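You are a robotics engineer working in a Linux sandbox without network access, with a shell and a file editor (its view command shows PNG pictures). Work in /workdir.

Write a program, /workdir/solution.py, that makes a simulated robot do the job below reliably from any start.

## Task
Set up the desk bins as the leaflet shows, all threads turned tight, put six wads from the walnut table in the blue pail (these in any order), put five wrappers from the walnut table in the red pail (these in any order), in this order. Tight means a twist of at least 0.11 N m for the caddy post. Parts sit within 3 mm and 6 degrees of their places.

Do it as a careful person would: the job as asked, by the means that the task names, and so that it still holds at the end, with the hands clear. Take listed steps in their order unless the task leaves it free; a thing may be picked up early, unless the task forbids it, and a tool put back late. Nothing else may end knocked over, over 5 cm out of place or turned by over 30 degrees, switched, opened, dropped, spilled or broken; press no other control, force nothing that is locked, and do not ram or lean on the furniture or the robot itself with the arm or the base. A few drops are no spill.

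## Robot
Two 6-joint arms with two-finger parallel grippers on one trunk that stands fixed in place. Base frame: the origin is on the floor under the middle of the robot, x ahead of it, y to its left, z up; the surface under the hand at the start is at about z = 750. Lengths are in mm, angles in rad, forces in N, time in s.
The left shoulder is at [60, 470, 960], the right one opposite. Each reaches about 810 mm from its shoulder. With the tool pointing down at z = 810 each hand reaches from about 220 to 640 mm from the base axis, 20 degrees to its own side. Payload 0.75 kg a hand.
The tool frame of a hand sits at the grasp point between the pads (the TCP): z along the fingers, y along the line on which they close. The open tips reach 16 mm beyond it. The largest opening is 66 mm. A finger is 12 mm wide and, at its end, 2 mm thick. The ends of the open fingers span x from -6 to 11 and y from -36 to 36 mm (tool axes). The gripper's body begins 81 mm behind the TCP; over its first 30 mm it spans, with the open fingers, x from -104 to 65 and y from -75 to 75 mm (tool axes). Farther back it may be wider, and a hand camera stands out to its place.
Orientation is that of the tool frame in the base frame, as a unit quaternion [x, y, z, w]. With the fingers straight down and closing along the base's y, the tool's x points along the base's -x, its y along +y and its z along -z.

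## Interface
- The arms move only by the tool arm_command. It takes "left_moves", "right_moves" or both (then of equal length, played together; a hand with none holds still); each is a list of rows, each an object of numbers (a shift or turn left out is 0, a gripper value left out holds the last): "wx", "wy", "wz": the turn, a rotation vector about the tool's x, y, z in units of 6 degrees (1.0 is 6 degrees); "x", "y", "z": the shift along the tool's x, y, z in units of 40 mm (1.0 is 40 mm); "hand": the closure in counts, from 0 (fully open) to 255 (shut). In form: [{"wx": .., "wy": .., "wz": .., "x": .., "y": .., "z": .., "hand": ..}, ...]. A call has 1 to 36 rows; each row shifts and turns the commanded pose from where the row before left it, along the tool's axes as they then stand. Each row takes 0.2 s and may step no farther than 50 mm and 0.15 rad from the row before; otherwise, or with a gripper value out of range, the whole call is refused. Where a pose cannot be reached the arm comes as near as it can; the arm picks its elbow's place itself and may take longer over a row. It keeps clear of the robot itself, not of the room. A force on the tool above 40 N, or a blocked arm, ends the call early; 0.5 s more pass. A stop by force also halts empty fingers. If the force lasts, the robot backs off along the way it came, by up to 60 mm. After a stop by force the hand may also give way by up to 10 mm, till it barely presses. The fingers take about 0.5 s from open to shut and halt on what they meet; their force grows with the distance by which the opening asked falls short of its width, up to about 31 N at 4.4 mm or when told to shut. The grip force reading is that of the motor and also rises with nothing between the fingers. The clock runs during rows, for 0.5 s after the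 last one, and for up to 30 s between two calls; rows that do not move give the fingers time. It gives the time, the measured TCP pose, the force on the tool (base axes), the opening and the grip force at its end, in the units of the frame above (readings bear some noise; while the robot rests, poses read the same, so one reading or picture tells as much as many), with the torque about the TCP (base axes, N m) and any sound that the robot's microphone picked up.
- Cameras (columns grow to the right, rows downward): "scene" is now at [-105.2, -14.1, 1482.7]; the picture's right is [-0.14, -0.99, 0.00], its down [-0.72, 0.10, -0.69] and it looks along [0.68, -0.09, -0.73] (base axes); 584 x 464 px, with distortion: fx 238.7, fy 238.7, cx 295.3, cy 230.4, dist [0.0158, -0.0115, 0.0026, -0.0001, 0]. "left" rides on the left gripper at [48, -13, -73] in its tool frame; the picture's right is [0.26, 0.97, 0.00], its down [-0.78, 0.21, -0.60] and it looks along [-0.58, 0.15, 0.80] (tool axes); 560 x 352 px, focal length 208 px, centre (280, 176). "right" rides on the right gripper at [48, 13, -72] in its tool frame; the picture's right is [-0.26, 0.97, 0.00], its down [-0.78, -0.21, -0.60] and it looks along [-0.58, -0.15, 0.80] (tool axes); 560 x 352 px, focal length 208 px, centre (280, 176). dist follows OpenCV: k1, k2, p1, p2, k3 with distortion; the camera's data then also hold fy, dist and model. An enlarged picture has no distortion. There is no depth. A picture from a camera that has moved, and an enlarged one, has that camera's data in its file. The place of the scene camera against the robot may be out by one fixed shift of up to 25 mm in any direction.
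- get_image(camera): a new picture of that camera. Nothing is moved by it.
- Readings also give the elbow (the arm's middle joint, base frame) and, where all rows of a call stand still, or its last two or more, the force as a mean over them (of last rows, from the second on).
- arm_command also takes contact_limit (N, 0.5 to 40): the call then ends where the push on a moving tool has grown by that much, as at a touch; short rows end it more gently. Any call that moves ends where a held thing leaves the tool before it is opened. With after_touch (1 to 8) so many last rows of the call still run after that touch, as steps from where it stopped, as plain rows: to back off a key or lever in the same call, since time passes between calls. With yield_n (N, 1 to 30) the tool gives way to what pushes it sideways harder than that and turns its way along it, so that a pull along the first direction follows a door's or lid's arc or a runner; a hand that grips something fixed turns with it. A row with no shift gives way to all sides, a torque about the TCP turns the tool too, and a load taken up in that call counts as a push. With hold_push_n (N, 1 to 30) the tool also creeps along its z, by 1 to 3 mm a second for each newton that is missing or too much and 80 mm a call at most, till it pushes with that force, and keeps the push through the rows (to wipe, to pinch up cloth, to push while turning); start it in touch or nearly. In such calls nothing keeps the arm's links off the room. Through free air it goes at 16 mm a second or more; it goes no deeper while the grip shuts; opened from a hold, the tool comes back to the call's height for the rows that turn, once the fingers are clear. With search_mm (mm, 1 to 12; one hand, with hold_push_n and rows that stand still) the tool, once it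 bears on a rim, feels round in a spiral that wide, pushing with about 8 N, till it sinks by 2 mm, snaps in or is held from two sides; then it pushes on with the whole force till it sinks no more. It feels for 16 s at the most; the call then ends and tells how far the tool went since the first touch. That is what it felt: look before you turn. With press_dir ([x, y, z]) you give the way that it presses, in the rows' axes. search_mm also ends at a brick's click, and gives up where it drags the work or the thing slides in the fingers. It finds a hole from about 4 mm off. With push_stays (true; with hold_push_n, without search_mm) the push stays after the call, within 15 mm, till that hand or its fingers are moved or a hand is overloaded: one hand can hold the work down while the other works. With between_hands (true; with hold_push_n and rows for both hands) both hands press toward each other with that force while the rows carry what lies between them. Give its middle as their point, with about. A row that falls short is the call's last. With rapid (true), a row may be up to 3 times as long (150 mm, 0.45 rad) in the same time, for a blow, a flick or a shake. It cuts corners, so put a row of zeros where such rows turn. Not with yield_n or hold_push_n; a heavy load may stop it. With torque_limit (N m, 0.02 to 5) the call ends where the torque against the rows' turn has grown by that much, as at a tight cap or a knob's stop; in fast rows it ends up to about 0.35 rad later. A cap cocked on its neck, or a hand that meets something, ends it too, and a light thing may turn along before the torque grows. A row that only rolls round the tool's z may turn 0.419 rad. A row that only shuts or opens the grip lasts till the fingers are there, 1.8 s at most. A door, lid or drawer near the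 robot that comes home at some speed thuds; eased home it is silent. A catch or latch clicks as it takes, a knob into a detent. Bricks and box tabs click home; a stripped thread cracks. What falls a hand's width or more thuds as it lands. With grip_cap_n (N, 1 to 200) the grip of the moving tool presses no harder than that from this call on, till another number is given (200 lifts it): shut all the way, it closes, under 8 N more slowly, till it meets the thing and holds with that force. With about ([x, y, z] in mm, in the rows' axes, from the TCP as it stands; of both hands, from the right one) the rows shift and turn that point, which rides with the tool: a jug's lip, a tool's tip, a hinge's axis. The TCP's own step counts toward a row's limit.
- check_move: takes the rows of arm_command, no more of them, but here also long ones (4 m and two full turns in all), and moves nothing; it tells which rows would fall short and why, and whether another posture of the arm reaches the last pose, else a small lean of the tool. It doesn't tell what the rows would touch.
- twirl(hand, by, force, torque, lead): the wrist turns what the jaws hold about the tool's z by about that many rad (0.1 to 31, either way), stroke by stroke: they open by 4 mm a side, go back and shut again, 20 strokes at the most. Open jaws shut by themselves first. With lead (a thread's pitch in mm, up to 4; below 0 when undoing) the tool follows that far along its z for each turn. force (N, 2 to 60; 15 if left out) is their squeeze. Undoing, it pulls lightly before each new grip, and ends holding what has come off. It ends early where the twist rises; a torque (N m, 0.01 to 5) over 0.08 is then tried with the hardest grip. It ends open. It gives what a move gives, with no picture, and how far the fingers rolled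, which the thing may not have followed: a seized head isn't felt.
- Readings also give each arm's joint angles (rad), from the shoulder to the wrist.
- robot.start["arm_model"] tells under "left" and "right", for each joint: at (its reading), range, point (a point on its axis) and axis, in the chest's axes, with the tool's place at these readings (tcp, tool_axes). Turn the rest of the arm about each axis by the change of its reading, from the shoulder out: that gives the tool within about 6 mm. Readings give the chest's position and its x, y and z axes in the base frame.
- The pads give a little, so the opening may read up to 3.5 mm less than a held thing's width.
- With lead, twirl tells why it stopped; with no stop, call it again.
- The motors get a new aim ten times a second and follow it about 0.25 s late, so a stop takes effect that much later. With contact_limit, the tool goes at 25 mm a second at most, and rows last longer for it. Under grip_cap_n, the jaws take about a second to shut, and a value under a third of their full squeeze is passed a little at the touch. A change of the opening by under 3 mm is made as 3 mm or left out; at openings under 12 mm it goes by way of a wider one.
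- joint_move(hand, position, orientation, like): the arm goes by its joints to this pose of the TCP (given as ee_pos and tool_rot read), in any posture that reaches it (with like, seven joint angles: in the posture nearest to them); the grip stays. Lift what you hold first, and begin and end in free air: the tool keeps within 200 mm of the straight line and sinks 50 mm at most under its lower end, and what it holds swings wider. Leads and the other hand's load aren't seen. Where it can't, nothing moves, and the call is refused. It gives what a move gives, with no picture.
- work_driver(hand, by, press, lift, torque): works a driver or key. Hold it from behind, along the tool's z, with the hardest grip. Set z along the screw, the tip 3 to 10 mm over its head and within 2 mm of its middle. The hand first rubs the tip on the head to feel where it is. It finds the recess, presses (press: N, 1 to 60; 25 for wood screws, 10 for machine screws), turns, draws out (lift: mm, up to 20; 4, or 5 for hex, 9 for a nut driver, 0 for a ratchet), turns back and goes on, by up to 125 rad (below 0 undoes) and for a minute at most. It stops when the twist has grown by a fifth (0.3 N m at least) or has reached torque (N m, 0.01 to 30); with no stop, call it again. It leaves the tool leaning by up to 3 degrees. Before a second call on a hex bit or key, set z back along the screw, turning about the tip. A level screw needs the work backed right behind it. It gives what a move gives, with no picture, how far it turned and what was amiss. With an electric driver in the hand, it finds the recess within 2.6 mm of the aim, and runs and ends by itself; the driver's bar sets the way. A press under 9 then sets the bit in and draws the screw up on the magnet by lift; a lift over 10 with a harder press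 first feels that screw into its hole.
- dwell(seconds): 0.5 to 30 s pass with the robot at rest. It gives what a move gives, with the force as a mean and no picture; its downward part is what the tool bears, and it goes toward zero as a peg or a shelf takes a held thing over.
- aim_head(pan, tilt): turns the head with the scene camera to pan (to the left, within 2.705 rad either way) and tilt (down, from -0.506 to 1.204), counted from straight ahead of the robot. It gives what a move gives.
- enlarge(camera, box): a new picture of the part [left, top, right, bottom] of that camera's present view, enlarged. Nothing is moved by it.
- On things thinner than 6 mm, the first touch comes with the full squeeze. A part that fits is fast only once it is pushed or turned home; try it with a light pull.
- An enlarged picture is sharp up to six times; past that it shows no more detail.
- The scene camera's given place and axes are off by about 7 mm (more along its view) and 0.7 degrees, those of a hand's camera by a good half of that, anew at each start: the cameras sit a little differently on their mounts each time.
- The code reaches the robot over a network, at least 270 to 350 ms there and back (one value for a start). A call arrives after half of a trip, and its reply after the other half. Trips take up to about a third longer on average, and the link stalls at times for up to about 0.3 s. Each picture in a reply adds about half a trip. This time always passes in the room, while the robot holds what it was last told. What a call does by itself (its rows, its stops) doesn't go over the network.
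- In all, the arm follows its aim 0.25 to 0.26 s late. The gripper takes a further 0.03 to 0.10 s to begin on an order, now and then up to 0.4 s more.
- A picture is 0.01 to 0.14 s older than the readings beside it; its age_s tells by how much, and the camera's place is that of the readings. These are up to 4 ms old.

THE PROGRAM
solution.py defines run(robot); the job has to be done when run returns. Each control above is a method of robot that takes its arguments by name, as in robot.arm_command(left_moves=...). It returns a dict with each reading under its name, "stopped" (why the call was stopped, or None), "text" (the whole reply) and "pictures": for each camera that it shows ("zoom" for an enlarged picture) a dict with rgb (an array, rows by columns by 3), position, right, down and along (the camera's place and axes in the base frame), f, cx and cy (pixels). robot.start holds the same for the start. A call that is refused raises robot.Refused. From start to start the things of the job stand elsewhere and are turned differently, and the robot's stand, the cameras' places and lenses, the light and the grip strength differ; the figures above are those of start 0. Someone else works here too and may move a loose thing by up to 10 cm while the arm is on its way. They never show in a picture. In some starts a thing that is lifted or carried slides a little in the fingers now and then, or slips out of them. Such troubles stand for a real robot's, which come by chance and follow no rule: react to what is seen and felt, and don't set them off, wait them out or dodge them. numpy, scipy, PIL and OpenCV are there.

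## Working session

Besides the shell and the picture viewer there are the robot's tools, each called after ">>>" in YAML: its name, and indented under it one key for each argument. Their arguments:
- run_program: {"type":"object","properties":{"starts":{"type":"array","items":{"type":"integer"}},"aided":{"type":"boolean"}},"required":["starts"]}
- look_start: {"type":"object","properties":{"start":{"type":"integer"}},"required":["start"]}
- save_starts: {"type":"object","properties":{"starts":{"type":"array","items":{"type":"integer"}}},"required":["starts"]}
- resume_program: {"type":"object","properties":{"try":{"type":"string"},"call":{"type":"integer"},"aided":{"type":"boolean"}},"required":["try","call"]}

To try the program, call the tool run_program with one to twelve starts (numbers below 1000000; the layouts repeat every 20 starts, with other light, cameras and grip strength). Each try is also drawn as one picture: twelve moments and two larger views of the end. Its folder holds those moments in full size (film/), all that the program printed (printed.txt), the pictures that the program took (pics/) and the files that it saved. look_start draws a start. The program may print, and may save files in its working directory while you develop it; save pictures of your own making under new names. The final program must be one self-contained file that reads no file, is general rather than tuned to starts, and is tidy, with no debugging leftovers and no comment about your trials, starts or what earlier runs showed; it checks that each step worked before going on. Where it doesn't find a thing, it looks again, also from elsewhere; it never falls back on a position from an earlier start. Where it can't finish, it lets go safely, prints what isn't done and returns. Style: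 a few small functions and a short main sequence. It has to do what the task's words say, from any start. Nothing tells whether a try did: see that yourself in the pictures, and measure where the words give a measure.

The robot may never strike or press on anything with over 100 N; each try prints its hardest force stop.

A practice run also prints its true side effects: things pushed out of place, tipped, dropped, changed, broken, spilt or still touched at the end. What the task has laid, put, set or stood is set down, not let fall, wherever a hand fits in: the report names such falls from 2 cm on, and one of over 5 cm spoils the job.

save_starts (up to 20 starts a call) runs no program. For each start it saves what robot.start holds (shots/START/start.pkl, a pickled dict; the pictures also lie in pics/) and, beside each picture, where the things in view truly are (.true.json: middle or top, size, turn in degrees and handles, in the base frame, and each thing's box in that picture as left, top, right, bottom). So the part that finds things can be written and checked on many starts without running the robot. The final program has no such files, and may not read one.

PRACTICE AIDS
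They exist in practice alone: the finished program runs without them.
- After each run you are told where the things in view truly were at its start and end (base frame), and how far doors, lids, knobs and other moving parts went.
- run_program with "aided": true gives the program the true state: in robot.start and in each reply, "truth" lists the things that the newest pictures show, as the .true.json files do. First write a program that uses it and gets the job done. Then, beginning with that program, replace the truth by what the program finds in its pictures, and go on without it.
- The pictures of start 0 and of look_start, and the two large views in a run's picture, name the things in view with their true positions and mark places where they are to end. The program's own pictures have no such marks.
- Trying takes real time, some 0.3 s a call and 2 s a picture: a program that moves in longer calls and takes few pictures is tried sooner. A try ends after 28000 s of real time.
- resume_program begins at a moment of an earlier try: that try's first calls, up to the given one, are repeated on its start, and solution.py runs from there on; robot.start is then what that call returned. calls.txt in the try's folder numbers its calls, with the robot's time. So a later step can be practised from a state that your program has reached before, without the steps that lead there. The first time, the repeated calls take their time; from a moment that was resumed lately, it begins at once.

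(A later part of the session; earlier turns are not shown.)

```bash
cd /workdir; cat src/40_arm.py; cat src/50_bench.py
```

```text
# ---------------------------------------------------------------- the arms

UPPER_ARM, FOREARM, HAND, CRANK = 305.9, 300.0, 199.7, 0.1958
LOWEST = np.array([-2.2, -1.2, 0.40, -2.4, 0.25, -2.92])
HIGHEST = np.array([2.2, 1.39, 2.6, 2.4, 2.10, 2.92])
DOWN = spin(Y, np.pi)
STICTION = np.array([0.05, 0.55, 0.3, 0.08, 0.06, 0.14]) * DEG  # how far each joint trails its command
DROOP = np.array([0, -0.35, 0, 0, -0.1, 0]) * DEG
ERROR_SPREAD = np.r_[np.array([0.7, 0.7, 0.9, 2.5, 2.5, 3.5]) * DEG,  # joint offsets
                     np.array([0.0, 0.15, 0.25, 0.8, 1.0, 0.8]) * DEG + 1e-6,  # give, for each N m
                     12, 12, 10, 0.5 * DEG, 0.5 * DEG, 0.4, 0.4, 0.8, 0.2 * DEG, 0.2 * DEG, 0.2 * DEG]  # base, camera


def joint_frames(angles):
    """The frames of the six joints and of the tool, seen from the shoulder."""
    frames, pose = [], np.eye(4)
    for k, (axis, length) in enumerate(zip((Z, Y, Y, Z, Y, Z), (0, UPPER_ARM, FOREARM, 0, 0, HAND))):
        frames.append(pose @ spin(axis, angles[..., k]))
        pose = frames[-1] @ slide(z=length)
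    return frames + [pose]


def joint_angles(tool):
    """The angles that give the tool this pose, seen from the shoulder; a stretched arm where it is too far."""
    x, y, z = np.moveaxis(tool[..., :3, 3] - HAND * tool[..., :3, 2], -1, 0)
    bend = np.arccos(np.clip((x * x + y * y + z * z - UPPER_ARM ** 2 - FOREARM ** 2) / (2 * UPPER_ARM * FOREARM), -1, 1))
    swing = np.arctan2(y, x)
    lift = np.arctan2(np.hypot(x, y), z) - np.arctan2(FOREARM * np.sin(bend), UPPER_ARM + FOREARM * np.cos(bend))
    wrist = spin(Y, -lift - bend) @ spin(Z, -swing) @ tool
    return np.stack([swing, lift, bend, np.arctan2(wrist[..., 1, 2], wrist[..., 0, 2]),
                     np.arccos(np.clip(wrist[..., 2, 2], -1, 1)), np.arctan2(wrist[..., 2, 1], -wrist[..., 2, 0])], -1)


def within_range(angles):
    return ((angles > LOWEST) & (angles < HIGHEST)).all(-1)


def weight_torques(angles):
    """Roughly what the arm's own weight asks of each joint, in N m."""
    frames = joint_frames(angles)
    masses = [(frames[1] @ slide(z=150), 8, 1), (frames[2] @ slide(z=150), 8.5, 3), (frames[5] @ slide(-10, 0, 90), 8.5, 5)]
    torques = np.zeros(np.shape(angles))
    for k, axis in enumerate((Z, Y, Y, Z, Y, Z)):
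        for centre, weight, last in masses:
            lever = centre[..., :3, 3] - frames[k][..., :3, 3]
            torques[..., k] += (k <= last) * weight * np.cross(lever, frames[k][..., :3, axis])[..., 2] / 1000
    return torques


def finger_edges(view, opening, pose):
    """The outline of the fingertips in the hand's camera; pose is that of the tool, taken about the camera."""
    lines = (((13.9, 13.7, -11), (8.85, 2.8, 14.2), 12), ((6.6, 0, 16), (-2, 0, 16), 6), ((-1.8, 0.07, 14.2), (-13.9, 3.4, -20), 12))
    for (start, end, count), side in itertools.product(lines, (1, -1)):
        points = (np.linspace(start, end, count) + [0, opening / 2, 0]) * [1, side, 1] - view.pose[:3, 3]
        along = unit(np.gradient(view.project(apply(pose, points)), axis=0))
        yield 'any', points, along @ [[0, 1], [-1, 0]]


def finger_corners(opening, side):
    corners = np.vstack([block((-4.5, 9), (-0.8, 3), (16.5,)), block((-15, 17), (2, 19), (-20,)), block((-27, 27), (4, 29), (-48,))])
    return (corners + [0, opening / 2, 0]) * [1, side, 1]


def camera_pose(picture):
    return frame(picture['position'], np.stack([picture['right'], picture['down'], picture['along']], 1))


def zoom(robot, camera, wide, pixels, margin=8):
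    """An enlarged picture that holds these pixels of the camera's wide view."""
    size = np.array(wide.rgb.shape[1::-1], float)
    pixels = np.clip(pixels + 0.5, 0, size)
    extent = size * np.clip(((np.ptp(pixels, axis=0) + 2 * margin) / size).max(), 0.07, 1)
    corner = np.clip((pixels.min(0) + pixels.max(0) - extent) / 2, 0, size - extent)
    return robot.enlarge(camera=camera, box=[*map(float, corner), *map(float, corner + extent)])['pictures']['zoom']


class Arm:
    """Moves an arm to true poses, making up for its calibrated errors and for the friction in its joints."""

    def __init__(self, robot, side):
        self.robot, self.side, self.sign = robot, side, 1 if side == 'left' else -1
        self.shoulder = slide(60, 470 * self.sign, 960)
        self.given_mount = frame((48.1, -12.7 * self.sign, -72.7), np.transpose(
            [[0.256 * self.sign, 0.9666, 0], [-0.7755, 0.2054 * self.sign, -0.597], [-0.5772, 0.1528 * self.sign, 0.8022]]))
        self.mount = self.given_mount
        self.wide = View(robot.start['pictures'][side], self.mount)
        self.error, self.sightings = np.zeros(len(ERROR_SPREAD)), []
        self.home = joint_angles(slide(220, 50 * self.sign, 120) @ DOWN)
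        self.read(robot.start)
        self.aim = self.angles + DROOP

    def read(self, reply):
        tool = frame(reply[f'{self.side}_ee_pos'], Rotation.from_quat(reply[f'{self.side}_tool_rot']).as_matrix())
        self.angles = joint_angles(inverse(self.shoulder) @ tool)
        self.opening, self.force = reply[f'{self.side}_grip_width'], np.array(reply[f'{self.side}_contact_force'])
        return reply

    def base(self, error):
        return nudged(self.shoulder, np.r_[error[12:17], 0])

    def true_pose(self, angles, error=None):
        error = self.error if error is None else error
        return self.base(error) @ joint_frames(angles + error[:6] + error[6:12] * weight_torques(angles))[-1]

    def angles_for(self, pose):
        angles = joint_angles(inverse(self.base(self.error)) @ pose) - self.error[:6]
        return angles - self.error[6:12] * weight_torques(angles)

    def reaches(self, pose):
        return within_range(self.angles_for(pose))

    def bearing(self, pose):
        return np.arctan2(pose[..., 1, 3] - self.shoulder[1, 3], pose[..., 0, 3] - self.shoulder[0, 3])

    @property
    def pose(self):
        return self.true_pose(self.angles)

    def command(self, rows, **options):
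        return self.read(self.robot.arm_command(**{f'{self.side}_moves': rows}, **options))

    def send(self, aims, speed, rest=0, **options):
        """Runs the command through these joint angles, at so many mm a row; gives why it was stopped, or None."""
        aims = np.vstack([self.aim, aims])
        aims = np.vstack([np.linspace(a, b, 2 + int(abs(b - a).max() / 0.02))[:-1] for a, b in zip(aims, aims[1:])] + [aims[-1]])
        poses = joint_frames(aims)[-1]
        steps = change_between(poses[:-1], poses[1:])
        spent = np.r_[0, np.cumsum(np.maximum(np.linalg.norm(steps[:, :3], axis=1) / speed,
                                              np.linalg.norm(steps[:, 3:], axis=1) / 0.14))]
        marks = np.r_[np.linspace(0, spent[-1], 2 + int(spent[-1])), [spent[-1]] * rest]
        aims = np.stack([np.interp(marks, spent, column) for column in aims.T], 1)
        poses = joint_frames(aims)[-1]
        steps = change_between(np.eye(4), inverse(poses[:-1]) @ poses[1:]) / np.repeat([40, 6 * DEG], 3)
        rows = [dict(zip(('x', 'y', 'z', 'wx', 'wy', 'wz'), map(float, step))) for step in steps]
        for first in range(0, len(rows), 36):
            stopped = self.command(rows[first:first + 36], **options)['stopped']
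            if stopped:
                self.aim = self.angles + DROOP
                return stopped
        self.aim = aims[-1]
        return None

    def follow(self, path, speed=40, **options):
        """Moves through a list of joint angles; the command leads each joint by its friction."""
        path = np.vstack([self.angles, path])
        lead = DROOP + STICTION * np.tanh(np.diff(path, axis=0) / (0.1 * DEG))
        return self.send(np.stack([path[:-1] + lead, path[1:] + lead], 1).reshape(-1, 6), speed, **options)

    def line(self, start, end):
        """The joint angles along the straight line between two poses."""
        change = change_between(start, end)
        count = 2 + int(max(np.linalg.norm(change[:3]) / 20, np.linalg.norm(change[3:]) / 0.15))
        return self.angles_for(np.array([nudged(start, change * share) for share in np.linspace(0, 1, count)]))

    def go(self, pose, speed=15, **options):
        path = self.line(self.pose, pose)[1:]
        if not ((path > LOWEST - 0.2) & (path < HIGHEST + 0.03)).all():
            raise Trouble(f'the {self.side} arm does not reach that far')
        return self.follow(path, speed, **options)

    def settle(self, pose, tolerance=0.6, tries=5):
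        """Corrects the command until the tool has come to this pose."""
        goal = self.angles_for(pose)
        for _ in range(tries):
            off = change_between(self.pose, pose)
            if max(*abs(off[:3] / [1, 1, 2]), 100 * np.linalg.norm(off[3:])) < tolerance:
                break
            way = np.sign(goal - self.angles) * (abs(goal - self.angles) > 0.02 * DEG)
            lead = self.aim - self.angles
            self.send([goal + np.where(way * (lead - DROOP) < 0.7 * STICTION * abs(way), DROOP + 0.7 * way * STICTION, lead)], 20, rest=1)

    def grip(self, opening, **options):
        """Opens the fingers that far; 0 shuts them on what lies between."""
        self.command([{'hand': float(np.interp(opening, (0, 19, 35, 50, 66), (255, 180, 120, 60, 0)))}], **options)
        return self.opening

    def rest_at(self, angles):
        """Ends a move with a joint move, after which the commanded pose is known again."""
        tool = self.shoulder @ joint_frames(angles)[-1]
        self.read(self.robot.joint_move(hand=self.side, position=tool[:3, 3].tolist(),
                                        orientation=Rotation.from_matrix(tool[:3, :3]).as_quat().tolist()))
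        self.aim = angles

    def look(self, points):
        """An enlarged view of these points from the hand's camera."""
        picture = zoom(self.robot, self.side, self.wide, self.wide.project(apply(inverse(self.pose), points)))
        self.angles = joint_angles(inverse(self.shoulder) @ camera_pose(picture) @ inverse(self.given_mount))
        view = View(picture, self.pose @ nudged(self.mount, self.error[17:]))
        for side in (1, -1):
            view.cover(apply(self.pose, finger_corners(self.opening, side)), view.hidden)
        return view

    def find_fingers(self):
        """Finds where the camera sits on the hand, from its pictures of the fingertips."""
        sights = []
        for opening in (36, 50, 66):
            self.grip(opening)
            picture = zoom(self.robot, self.side, self.wide, self.wide.project(block((-15, 20), (-46, 46), (-5, 16))))
            sights.append((View(picture, self.given_mount), self.opening))
        self.mount = fit_mount(sights, self.given_mount)

    def calibrate(self):
        """Fits the arm's errors to all sightings: joint angles, a landmark's pose in the camera and its true pose."""
        angles, seen, true = map(np.array, zip(*self.sightings))

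        def misses(scaled):
            error = scaled * ERROR_SPREAD
            off = change_between(true, self.true_pose(angles, error) @ nudged(self.mount, error[17:]) @ seen)
            return np.r_[(off / [0.6, 0.6, 0.8, 0.3 * DEG, 0.3 * DEG, 0.15 * DEG]).ravel(), scaled]

        self.error = least_squares(misses, self.error / ERROR_SPREAD, loss='soft_l1', f_scale=1.5).x * ERROR_SPREAD


def fit_mount(sights, mount):
    guess = slide(*mount[:3, 3])
    shifts = block(*[np.arange(-11, 11.1)] * 3)
    scores = 0
    for view, opening in sights:
        for _, points, normals in finger_edges(view, opening, guess):
            pixels = view.project(apply(guess, points[::2]) + shifts[:, None])
            step = sample(view.rgb, pixels + 4 * normals[::2]) - sample(view.rgb, pixels - 4 * normals[::2])
            scores = scores + np.minimum(np.linalg.norm(step, axis=2), 25).sum(1)
    found, share = fit(sights, slide(*shifts[scores.argmax()]) @ guess, np.repeat([3, 0.15 * DEG], 3), (1.5, 1, 0.6), finger_edges)
    return guess @ inverse(found) @ mount


# ---------------------------------------------------------------- what is where on the table

LOOSE = (BLUE_PAIL, RED_PAIL, YELLOW_RING, GREEN_RING, KNOB, RED_SIGN, BLUE_SIGN, POST)
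TABLE_X, TABLE_Y = (205, 880), (-760, 760)


class Bench:
    """The robot, and the poses of all things as they were last seen."""

    def __init__(self, robot):
        self.robot = robot
        self.left, self.right = self.arms = Arm(robot, 'left'), Arm(robot, 'right')
        self.poses, self.mounted = {}, set()
        self.wide = self.map = self.leaflet = None

    def aim_head(self):
        self.robot.aim_head(pan=0, tilt=0.85)
        picture = self.robot.get_image(camera='scene')['pictures']['scene']
        self.wide = View(picture, camera_pose(picture))

    def look(self, points, margin=4):
        """An enlarged view of these points from the scene camera."""
        return View(zoom(self.robot, 'scene', self.wide, self.wide.project(points), margin), self.wide.pose)

    def overview(self):
        pixels = self.wide.project(block(TABLE_X, TABLE_Y, (TABLE, TABLE + 20)))
        (left, top), (right, bottom) = np.clip([pixels.min(0), pixels.max(0)], 0, self.wide.rgb.shape[1::-1])
        cuts = np.linspace(left, right, 4)
        tiles = [zoom(self.robot, 'scene', self.wide, np.array([[a, top - 6], [b, bottom]]), 3) for a, b in zip(cuts, cuts[1:])]
        return View(stitch(tiles), self.wide.pose)

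    def find_caddy(self):
        """Finds the caddy by its two discs and sets the scene camera's pose so that it lies flat on the table."""
        view = self.overview()
        pairs = itertools.product(*(blobs(view, view.mask(colour), TABLE + PLATE, 900) for colour in ('blue', 'red')))
        guesses = [on_table(*(blue + red)[:2] / 2, np.arctan2(*(red - blue)[1::-1])) @ slide(y=-WELL_Y)
                   for blue, red in pairs if abs(np.linalg.norm(red - blue) - 2 * WELL_X) < 25]
        score, pose = search(view, CADDY, guesses, 20)
        if score > 0.4:
            pose, share = fit([(self.look(apply(pose, CADDY.corners)), CADDY)], pose, FREE, (10, 7, 4, 2, 1.2, 1.2))
        if score <= 0.4 or share < 0.5:
            raise Trouble('the caddy is not to be seen')
        self.poses[CADDY] = on_table(*pose[:2, 3], yaw_of(pose))
        self.wide.pose = self.poses[CADDY] @ inverse(pose) @ self.wide.pose

    def measure(self, part, guess, slack=25, spread=ON_TABLE):
        """The pose of a part near the guess, from an enlarged picture, or None."""
        view = self.look(apply(guess, part.corners), 4 + slack / 5)
        pose, share = fit([(view, part)], search(view, part, [guess], slack)[1], spread)
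        return pose if share > 0.45 else None

    def find(self, part, view):
        """Seeks a loose part on the whole table; the colour of parts that were found before is passed over."""
        lift = RACK_FLOOR if part.sunk else 0
        seeds = blobs(view, view.mask(part.colour), TABLE + lift + (part.height + part.sunk) / 2, 250)
        if part is POST and BLUE_SIGN in self.poses:
            seeds = np.vstack([seeds, apply(self.poses[BLUE_SIGN], [0, 35, 0])])
        seeds = [seed for seed in seeds if TABLE_X[0] < seed[0] < TABLE_X[1] and TABLE_Y[0] < seed[1] < TABLE_Y[1]]
        score, pose = search(view, part, [on_table(*seed[:2], yaw, lift) for seed in seeds for yaw in part.yaws], part.radius + 20)
        if score < 0.3:
            return None
        pose, share = fit([(view, part)], pose, ON_TABLE)
        return pose if share > 0.45 else None

    def survey(self):
        """Looks at the whole table and finds the loose parts and the litter anew."""
        view = self.overview()
        self.poses = {part: pose for part, pose in self.poses.items() if part in self.mounted or part in (CADDY, RACK)}
        for part in (*self.poses, *(part for part in LOOSE if part not in self.mounted)):
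            pose = self.poses[part] if part in self.poses else self.find(part, view)
            if pose is not None:
                self.poses[part] = pose
                if part is not RACK:
                    area = cv2.dilate(view.silhouette(part, pose, above=part.sunk), disc(5))
                    for colour in {piece.colour for piece in part.pieces}:
                        view.mask(colour)[area > 0] = 0
        if RACK not in self.poses and RED_SIGN in self.poses:
            self.poses[RACK] = self.poses[RED_SIGN] @ slide(0, 35, -RACK_FLOOR)
        self.map = TableMap(view, TABLE_X, TABLE_Y, self.poses)
        if self.leaflet is None:
            self.leaflet = self.map.leaflet()
        for name, pose in self.map.litter():
            if self.leaflet is None or depth_in(self.leaflet, pose[None, :2, 3])[0] < -8:
                self.poses[scrap(name)] = pose

    def litter(self, *names):
        return [part for part in self.poses if part.name in names]
```

```bash
cd /workdir; cat dev/lib.py dev/t6.py dev/t2.py dev/e6.py; ls runs shots/0 shots/0/pics start0/pics; cat shots/0/pics/*scene*.true.json | head -c 5000
```

```text
import glob,pickle,sys,time
exec(''.join(open(f).read() for f in sorted(glob.glob('/workdir/src/*.py'))))
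np.set_printoptions(suppress=True,linewidth=200,precision=2)
def given(p): return frame(p['position'],np.stack([p['right'],p['down'],p['along']],1))
def overlay(view,items,sc=1.0,g=0.75,raw=None):
    im=cv2.resize((255*(np.clip(view.rgb[:,:,::-1],0,255)/255.)**g).astype(np.uint8),None,fx=sc,fy=sc,interpolation=cv2.INTER_CUBIC)
    for part,pose in items:
        for c,P,n in outline(view,part,pose):
            for u in view.project(apply(pose,P)):
                if np.all(abs(u)<3000): cv2.circle(im,tuple(int(round(k*16)) for k in((u+.5)*sc-.5)),11,(255,255,255) if c!='grey' else (0,255,0),-1,cv2.LINE_AA,4)
    return im
def grid(ims,cols,out='/tmp/m.png'):
    h=max(i.shape[0] for i in ims);w=max(i.shape[1] for i in ims);M=np.zeros((-(-len(ims)//cols)*h,cols*w,3),np.uint8)
    for k,i in enumerate(ims): M[k//cols*h:k//cols*h+i.shape[0],k%cols*w:k%cols*w+i.shape[1]]=i
    cv2.imwrite(out,M)
NAMES={'bin caddy':CADDY,'blue pail':BLUE_PAIL,'red pail':RED_PAIL,'caddy post':POST,'carrying knob':KNOB,'yellow pail ring':YELLOW_RING,'green pail ring':GREEN_RING,'blue sign':BLUE_SIGN,'red sign':RED_SIGN}
def truepose(t):
    p=NAMES[t['name']];c=t['centre'];return on_table(c[0],c[1],(t['yaw']+0)*DEG,8 if p in(POST,BLUE_SIGN,RED_SIGN) else 0)
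exec(open('/workdir/dev/lib.py').read())
cams=pickle.load(open('dev/cams009.pkl','rb'));ims=[]
for s in range(20,32):
    D=pickle.load(open(f'runs/009_start{s}/log.pkl','rb'));L=D['log']
    TT=L[0]['truth'];T={NAMES[t['name']]:truepose(t) for t in (TT+D['start']['truth'])[::-1] if t['name'] in NAMES and 'centre' in t}
    b=Bench(type('R',(),dict(start=D['start'])));v=View(stitch([e['pic'] for e in L if e['tag']=='tile']),cams[s]);b.overview=lambda:v;b.poses[CADDY]=T[CADDY]
    t0=time.time();b.survey();dt=time.time()-t0
    o=[f"{p.name[:1]}{p.name.split()[-1][:2]}:"+('--' if p not in b.poses else f"{distance(b.poses[p],T[p]):.0f}"+(f"/{wrap(yaw_of(b.poses[p])-yaw_of(T[p]))/DEG:.0f}" if 'sign' in p.name else '')) for p in LOOSE]
    W=[min(distance(b.poses[w],slide(*t['centre'])) for w in b.litter('wad')) for t in TT if t['name']=='wad' and 'centre' in t]
    print(s,f'{dt:.1f}s',*o,len(b.litter('wad')),len(b.litter('wrapper')),np.round(W))
    m=b.map;im=sample(v.rgb,v.project(m.points))[:,:,::-1].clip(0,255).astype(np.uint8).copy();im[m.open==0]//=3
    px=lambda p:(int((p[1]-TABLE_Y[0])/1.5),int((p[0]-TABLE_X[0])/1.5))
    for sp in m.bare_spots(60): cv2.circle(im,px(sp),2,(0,255,0),-1)
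    for w in b.litter('wad','wrapper'):
        P=b.poses[w];cv2.line(im,px(apply(P,[-30,0,0])),px(apply(P,[30,0,0])),(255,0,0) if w.name=='wad' else (0,0,255),3)
    if b.leaflet is not None: cv2.polylines(im,[np.array([px(p) for p in b.leaflet])],True,(255,0,255),3)
    ims.append(cv2.resize(im[::-1,::-1],None,fx=.62,fy=.62,interpolation=cv2.INTER_AREA))
grid(ims,3)
exec(open('/workdir/dev/lib.py').read())
P0=dict(cx=136,cy=60,cr=14,ct=8,wr=57,wz=30,dr=30,dz=8.2,wx=80,wy=14,pb=48,pbz=0.,pt=58,ph=120,r0=63,r1=63,rz1=12,r2=59,rh=16,ri=53,riz=16,kr=20,kz0=17,kz1=30,kt=17,kh=34,kn=14,por=11,poz=140,pe=6,peh=152,sw=35,sh=42)
def parts(m):
    m=type('m',(),dict(zip(P0,m)))
    c=[Piece('grey',np.vstack([lathe((m.cr,0),(m.cr,m.ct),x=x,y=y) for x in(-m.cx,m.cx) for y in(-m.cy,m.cy)]))]
    for col,x in(('blue',-m.wx),('red',m.wx)):
        c+=[Piece('grey',lathe((m.wr,8),(m.wr,m.wz),x=x,y=m.wy)),Piece('grey',block((x-40,x+40),(-69,-56),(8,21.5))),Piece(col,circle(m.dr,m.dz,x,m.wy),window=circle(51,30,x,14))]
    pa=lambda c:[Piece(c,lathe((m.pb,m.pbz),(m.pt,m.ph)))]
    ri=lambda c:[Piece(c,lathe((m.r0,0),(m.r1,m.rz1),(m.r2,m.rh))),Piece(c,circle(m.ri,m.riz),window=circle(58,0),hole=True)]
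    D={'bin caddy':c,'blue pail':pa('blue'),'red pail':pa('red'),'yellow pail ring':ri('yellow'),'green pail ring':ri('green'),
     'carrying knob':[Piece('orange',lathe((m.kr,m.kz0),(m.kr,m.kz1),(m.kt,m.kh))),Piece('orange',lathe((m.kn,0),(m.kn,17)))],
     'caddy post':[Piece('grey',lathe((m.por,0),(m.por,m.poz))),Piece('grey',lathe((m.pe,140),(m.pe,m.peh)))],
     'red sign':[Piece('red',block((-m.sw,m.sw),(-2,2),(0,m.sh)))]}
    return {k:Part(k,v,1,1) for k,v in D.items()}
S=[]
for s in range(20,32):
    D=pickle.load(open(f'runs/009_start{s}/log.pkl','rb'));L=D['log']
    T={t['name']:truepose(t) for t in (L[0]['truth']+D['start']['truth'])[::-1] if t['name'] in NAMES and 'centre' in t}
    for n in('red sign',): T[n]=T[n]@spin(Z,0)
    P={e['tag']:e['pic'] for e in L}
    v=View(P['bin caddy'],given(P['bin caddy']))
    sc,g=best_shift(v,CADDY,T['bin caddy'],50);pose,share=fit([(v,CADDY)],g,FREE,(10,7,4,2,1.2,1.2))
    cam=T['bin caddy']@inverse(pose)@v.pose
    V={n:View(P[n if n in P else 'caddy post'],cam) for n in parts(list(P0.values()))}
    S.append(dict(T=T,V=V,cam=cam,given=v.pose))
m=np.array(list(P0.values()),float);m0=m.copy();nm=len(m);N=6+1+16
Xs=np.zeros((12,N))
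def place(s,x):
    cam=nudged(s['cam'],x[:6]*[1,1,1,1e-3,1e-3,1e-3]);T={}
    for k,n in enumerate(s['V']):
        s['V'][n].pose=cam;T[n]=nudged(s['T'][n],np.r_[x[7+2*k:9+2*k],0,0,0,x[6]*DEG*(n=='bin caddy')])
    return T
for reach in(5,3,2,1.5):
    PT=parts(m);M=[]
    for s,x in zip(S,Xs):
        T=place(s,x);mm=[]
        for n,v in s['V'].items():
            for k,pc in enumerate(PT[n].pieces):
                hulls=list(outline(v,PT[n],T[n]))
                for c,p,nn in hulls:
                    px=v.project(apply(T[n],p));h=hull_of(v,apply(T[n],pc.corners))[1]
                    if abs(depth_in(h,px)).max()>0.05: continue
                    q,ok,_=find_edges(v,c,px,nn,max(2,reach*np.median(v.scale(apply(T[n],p)))))
                    if n=='red sign': ok&=p[:,2]>15
                    if n=='caddy post': ok&=p[:,2]>50
                    if ok.any(): mm.append((n,k,q[ok]))
        M.append(mm)
    def one(PT,s,x,mm):
        T=place(s,x)
        return np.concatenate([depth_in(hull_of(s['V'][n],apply(T[n],PT[n].pieces[k].corners))[1],q) for n,k,q in mm]+[x[6:]*8])
    def res(v):
        PT=parts(v[:nm]);return np.concatenate([one(PT,s,x,mm) for s,x,mm in zip(S,v[nm:].reshape(-1,N),M)]+[(v[:nm]-m0)*2])
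    for it in range(2):
        PT=parts(m);PTs=[parts(m+0.05*e) for e in np.eye(nm)]
        H=np.zeros((nm+12*N,)*2);g=np.zeros(nm+12*N);H[:nm,:nm]=np.eye(nm)*2;g[:nm]=-2*(m-m0);rs=[]
        for i,(s,x,mm) in enumerate(zip(S,Xs,M)):
            r=one(PT,s,x,mm);J=np.array([(one(p,s,x,mm)-r)/.05 for p in PTs]+[(one(PT,s,x+.05*e,mm)-r)/.05 for e in np.eye(N)]).T
            w=1/(1+(r/(reach/2))**2);w[-17:]=1;idx=np.r_[:nm,nm+N*i:nm+N*i+N];H[np.ix_(idx,idx)]+=J.T@(J*w[:,None]);g[idx]-=J.T@(w*r);rs.append(r)
        d=np.linalg.solve(H,g);m=m+np.clip(d[:nm],-1,1);Xs=Xs+d[nm:].reshape(-1,N)
    print(np.median(abs(np.concatenate(rs))),{k:round(float(a),1) for k,a in zip(P0,m)})
cams={}
for i,(s,x) in enumerate(zip(S,Xs)):
    place(s,x);cams[20+i]=s['V']['bin caddy'].pose;print(change_between(s['given'],cams[20+i])/[1,1,1,DEG,DEG,DEG],x[:7])
pickle.dump(cams,open('dev/cams009.pkl','wb'))
def run(robot):
    L=Arm(robot,'left');A=Arm(robot,'right')
    L.go([L.cp[0],L.cp[1],max(L.cp[2],1000)],quiet=True);A.go([A.cp[0],A.cp[1],max(A.cp[2],1000)],quiet=True)
    L.go([280,520,1080],down(),quiet=True);A.go([280,-520,1080],down(),quiet=True)
    robot.aim_head(pan=0,tilt=0.85)
    S=scene(robot,tag='wide')
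    u,v=proj(S,[470,0,750])
    for k in(-1,0,1): scene(robot,[u+k*140-90,v-78,u+k*140+90,v+64],tag='tile')
    T=LOG[0]['truth'] or robot.start['truth']
    for t in T:
        if 'centre' not in t: continue
        w={'bin caddy':100,'blue pail':52,'red pail':52,'caddy post':66,'carrying knob':26,'yellow pail ring':42,'green pail ring':42}.get(t['name'])
        if w: scene(robot,boxat(S,t['centre'],w),tag=t['name'])
    save(robot)
runs:
001_start0
003_start0
004_start0
005_start13
005_start9
006_start13
007_start0
008_start0
009_start20
009_start21
009_start22
009_start23
009_start24
009_start25
009_start26
009_start27
009_start28
009_start29
009_start30
009_start31

shots/0:
pics
start.pkl

shots/0/pics:
000_left.json
000_left.png
000_left.true.json
000_right.json
000_right.png
000_right.true.json
000_scene.json
000_scene.png
000_scene.true.json

start0/pics:
000_left.json
000_left.png
000_right.json
000_right.png
000_scene.json
000_scene.png
{"time_s": 0.0, "things": [{"name": "bin caddy", "centre": [580.0, -99.0, 765.0], "size": [300.0, 148.0, 30.0], "yaw": -88.0, "tilt": 0, "foot_top_z": [750.0, 780.0], "box": [258, 209, 334, 246]}, {"name": "blue pail", "centre": [664.0, 139.0, 810.0], "size": [116.0, 116.0, 120.0], "yaw": 90.0, "tilt": 0, "foot_top_z": [750.0, 870.0], "box": [220, 201, 248, 226]}, {"name": "blue sign", "centre": [516.0, -536.0, 779.0], "size": [70.0, 4.0, 42.0], "yaw": -112.0, "tilt": 0, "foot_top_z": [758.0, 800.0], "box": [393, 219, 413, 228]}, {"name": "red pail", "centre": [629.0, -343.0, 810.0], "size": [116.0, 116.0, 120.0], "yaw": 171.0, "tilt": 0, "foot_top_z": [750.0, 870.0], "box": [336, 185, 367, 223]}, {"name": "red sign", "centre": [484.0, -523.0, 779.0], "size": [70.0, 4.0, 42.0], "yaw": -112.0, "tilt": 0, "foot_top_z": [758.0, 800.0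], "box": [394, 225, 414, 235]}, {"name": "caddy post", "centre": [549.0, -549.0, 834.0], "size": [22.0, 22.0, 152.0], "yaw": 68.0, "tilt": 0, "foot_top_z": [758.0, 910.0], "box": [399, 193, 415, 221]}, {"name": "carrying knob", "centre": [599.0, 267.0, 767.0], "size": [40.0, 40.0, 34.0], "yaw": -85.0, "tilt": 0, "foot_top_z": [750.0, 784.0], "box": [198, 225, 208, 236]}, {"name": "yellow pail ring", "centre": [749.0, 300.0, 758.0], "size": [126.0, 126.0, 16.0], "yaw": -24.0, "tilt": 0, "foot_top_z": [750.0, 766.0], "box": [195, 213, 212, 219]}, {"name": "green pail ring", "centre": [684.0, -509.0, 758.0], "size": [126.0, 126.0, 16.0], "yaw": 98.0, "tilt": 0, "foot_top_z": [750.0, 766.0], "box": [365, 194, 394, 213]}, {"name": "wad", "centre": [388.0, -365.0, 763.0], "size": [42.0, 33.0, 26.0], "yaw": -69.0, "tilt": 0, "foot_top_z": [750.0, 776.0], "box": [367, 252, 378, 261]}, {"name": "wad", "centre": [368.0, 16.0, 763.0], "size": [43.0, 34.0, 26.0], "yaw": -30.0, "tilt": 0, "foot_top_z": [750.0, 776.0], "box": [264, 266, 276, 278]}, {"name": "wad", "centre": [478.0, -347.0, 763.0], "size": [47.0, 34.0, 26.0], "yaw": -31.0, "tilt": 0, "foot_top_z": [750.0, 776.0], "box": [355, 234, 365, 244]}, {"name": "wad", "centre": [297.0, -339.0, 762.0], "size": [46.0, 36.0, 25.0], "yaw": -31.0, "tilt": 0, "foot_top_z": [750.0, 775.0], "box": [369, 272, 381, 284]}, {"name": "wad", "centre": [430.0, 150.0, 761.0], "size": [45.0, 33.0, 23.0], "yaw": -76.0, "tilt": 0, "foot_top_z": [750.0, 773.0], "box": [224, 257, 238, 267]}, {"name": "wad", "centre": [348.0, 145.0, 762.0], "size": [45.0, 36.0, 23.0], "yaw": 12.0, "tilt": 0, "foot_top_z": [750.0, 773.0], "box": [226, 275, 238, 288]}, {"name": "wrapper", "centre": [702.0, -218.0, 760.0], "size": [59.0, 40.0, 20.0], "yaw": 90.0, "tilt":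 0, "foot_top_z": [750.0, 770.0], "box": [311, 202, 323, 210]}]}
```

View /workdir/start0/pics/000_scene.png

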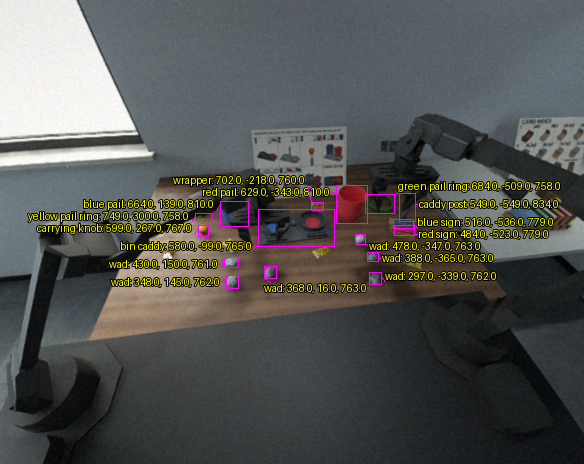

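```bash
cd /workdir; python3 dev/t6.py
```

```text
20 1.0s bpa:1 rpa:1 yri:0 gri:0 kkn:0 rsi:0/0 bsi:1/2 ppo:1 11 5 [3. 2. 3. 2. 3. 2.]
21 1.0s bpa:1 rpa:1 yri:0 gri:0 kkn:0 rsi:1/1 bsi:-- ppo:0 11 5 [2. 1. 3. 6. 1. 3.]
22 0.9s bpa:1 rpa:1 yri:0 gri:0 kkn:0 rsi:0/0 bsi:-- ppo:0 10 5 [9. 4. 1. 7. 2. 1.]
23 0.9s bpa:0 rpa:1 yri:0 gri:0 kkn:0 rsi:0/0 bsi:0/0 ppo:0 5 5 [140. 271. 452.   6.   5. 257.]
24 1.2s bpa:0 rpa:1 yri:0 gri:0 kkn:0 rsi:0/0 bsi:0/0 ppo:0 14 5 [4. 3. 3. 3. 3. 1.]
25 0.9s bpa:1 rpa:0 yri:0 gri:0 kkn:0 rsi:0/-0 bsi:-- ppo:0 8 5 [  6.   1. 107.   2.   3.   4.]
26 0.7s bpa:0 rpa:1 yri:0 gri:0 kkn:0 rsi:1/0 bsi:1/0 ppo:1 7 5 [  4.   3. 102.   4. 317. 139.]
27 1.1s bpa:1 rpa:1 yri:0 gri:0 kkn:0 rsi:1/0 bsi:-- ppo:0 10 5 [1. 2. 2. 5. 3. 3.]
28 0.7s bpa:0 rpa:1 yri:0 gri:0 kkn:1 rsi:0/0 bsi:1/0 ppo:1 8 5 [4. 3. 4. 9. 2. 3.]
29 1.0s bpa:1 rpa:1 yri:0 gri:0 kkn:1 rsi:0/0 bsi:-- ppo:1 10 5 [2. 3. 1. 3. 2. 1.]
30 1.1s bpa:1 rpa:1 yri:0 gri:1 kkn:0 rsi:1/0 bsi:-- ppo:1 9 5 [ 1.  2. 89.  1.  3.  5.]
31 1.1s bpa:1 rpa:0 yri:1 gri:0 kkn:0 rsi:1/-0 bsi:1/0 ppo:1 11 5 [2. 3. 3. 3. 3. 2.]
```

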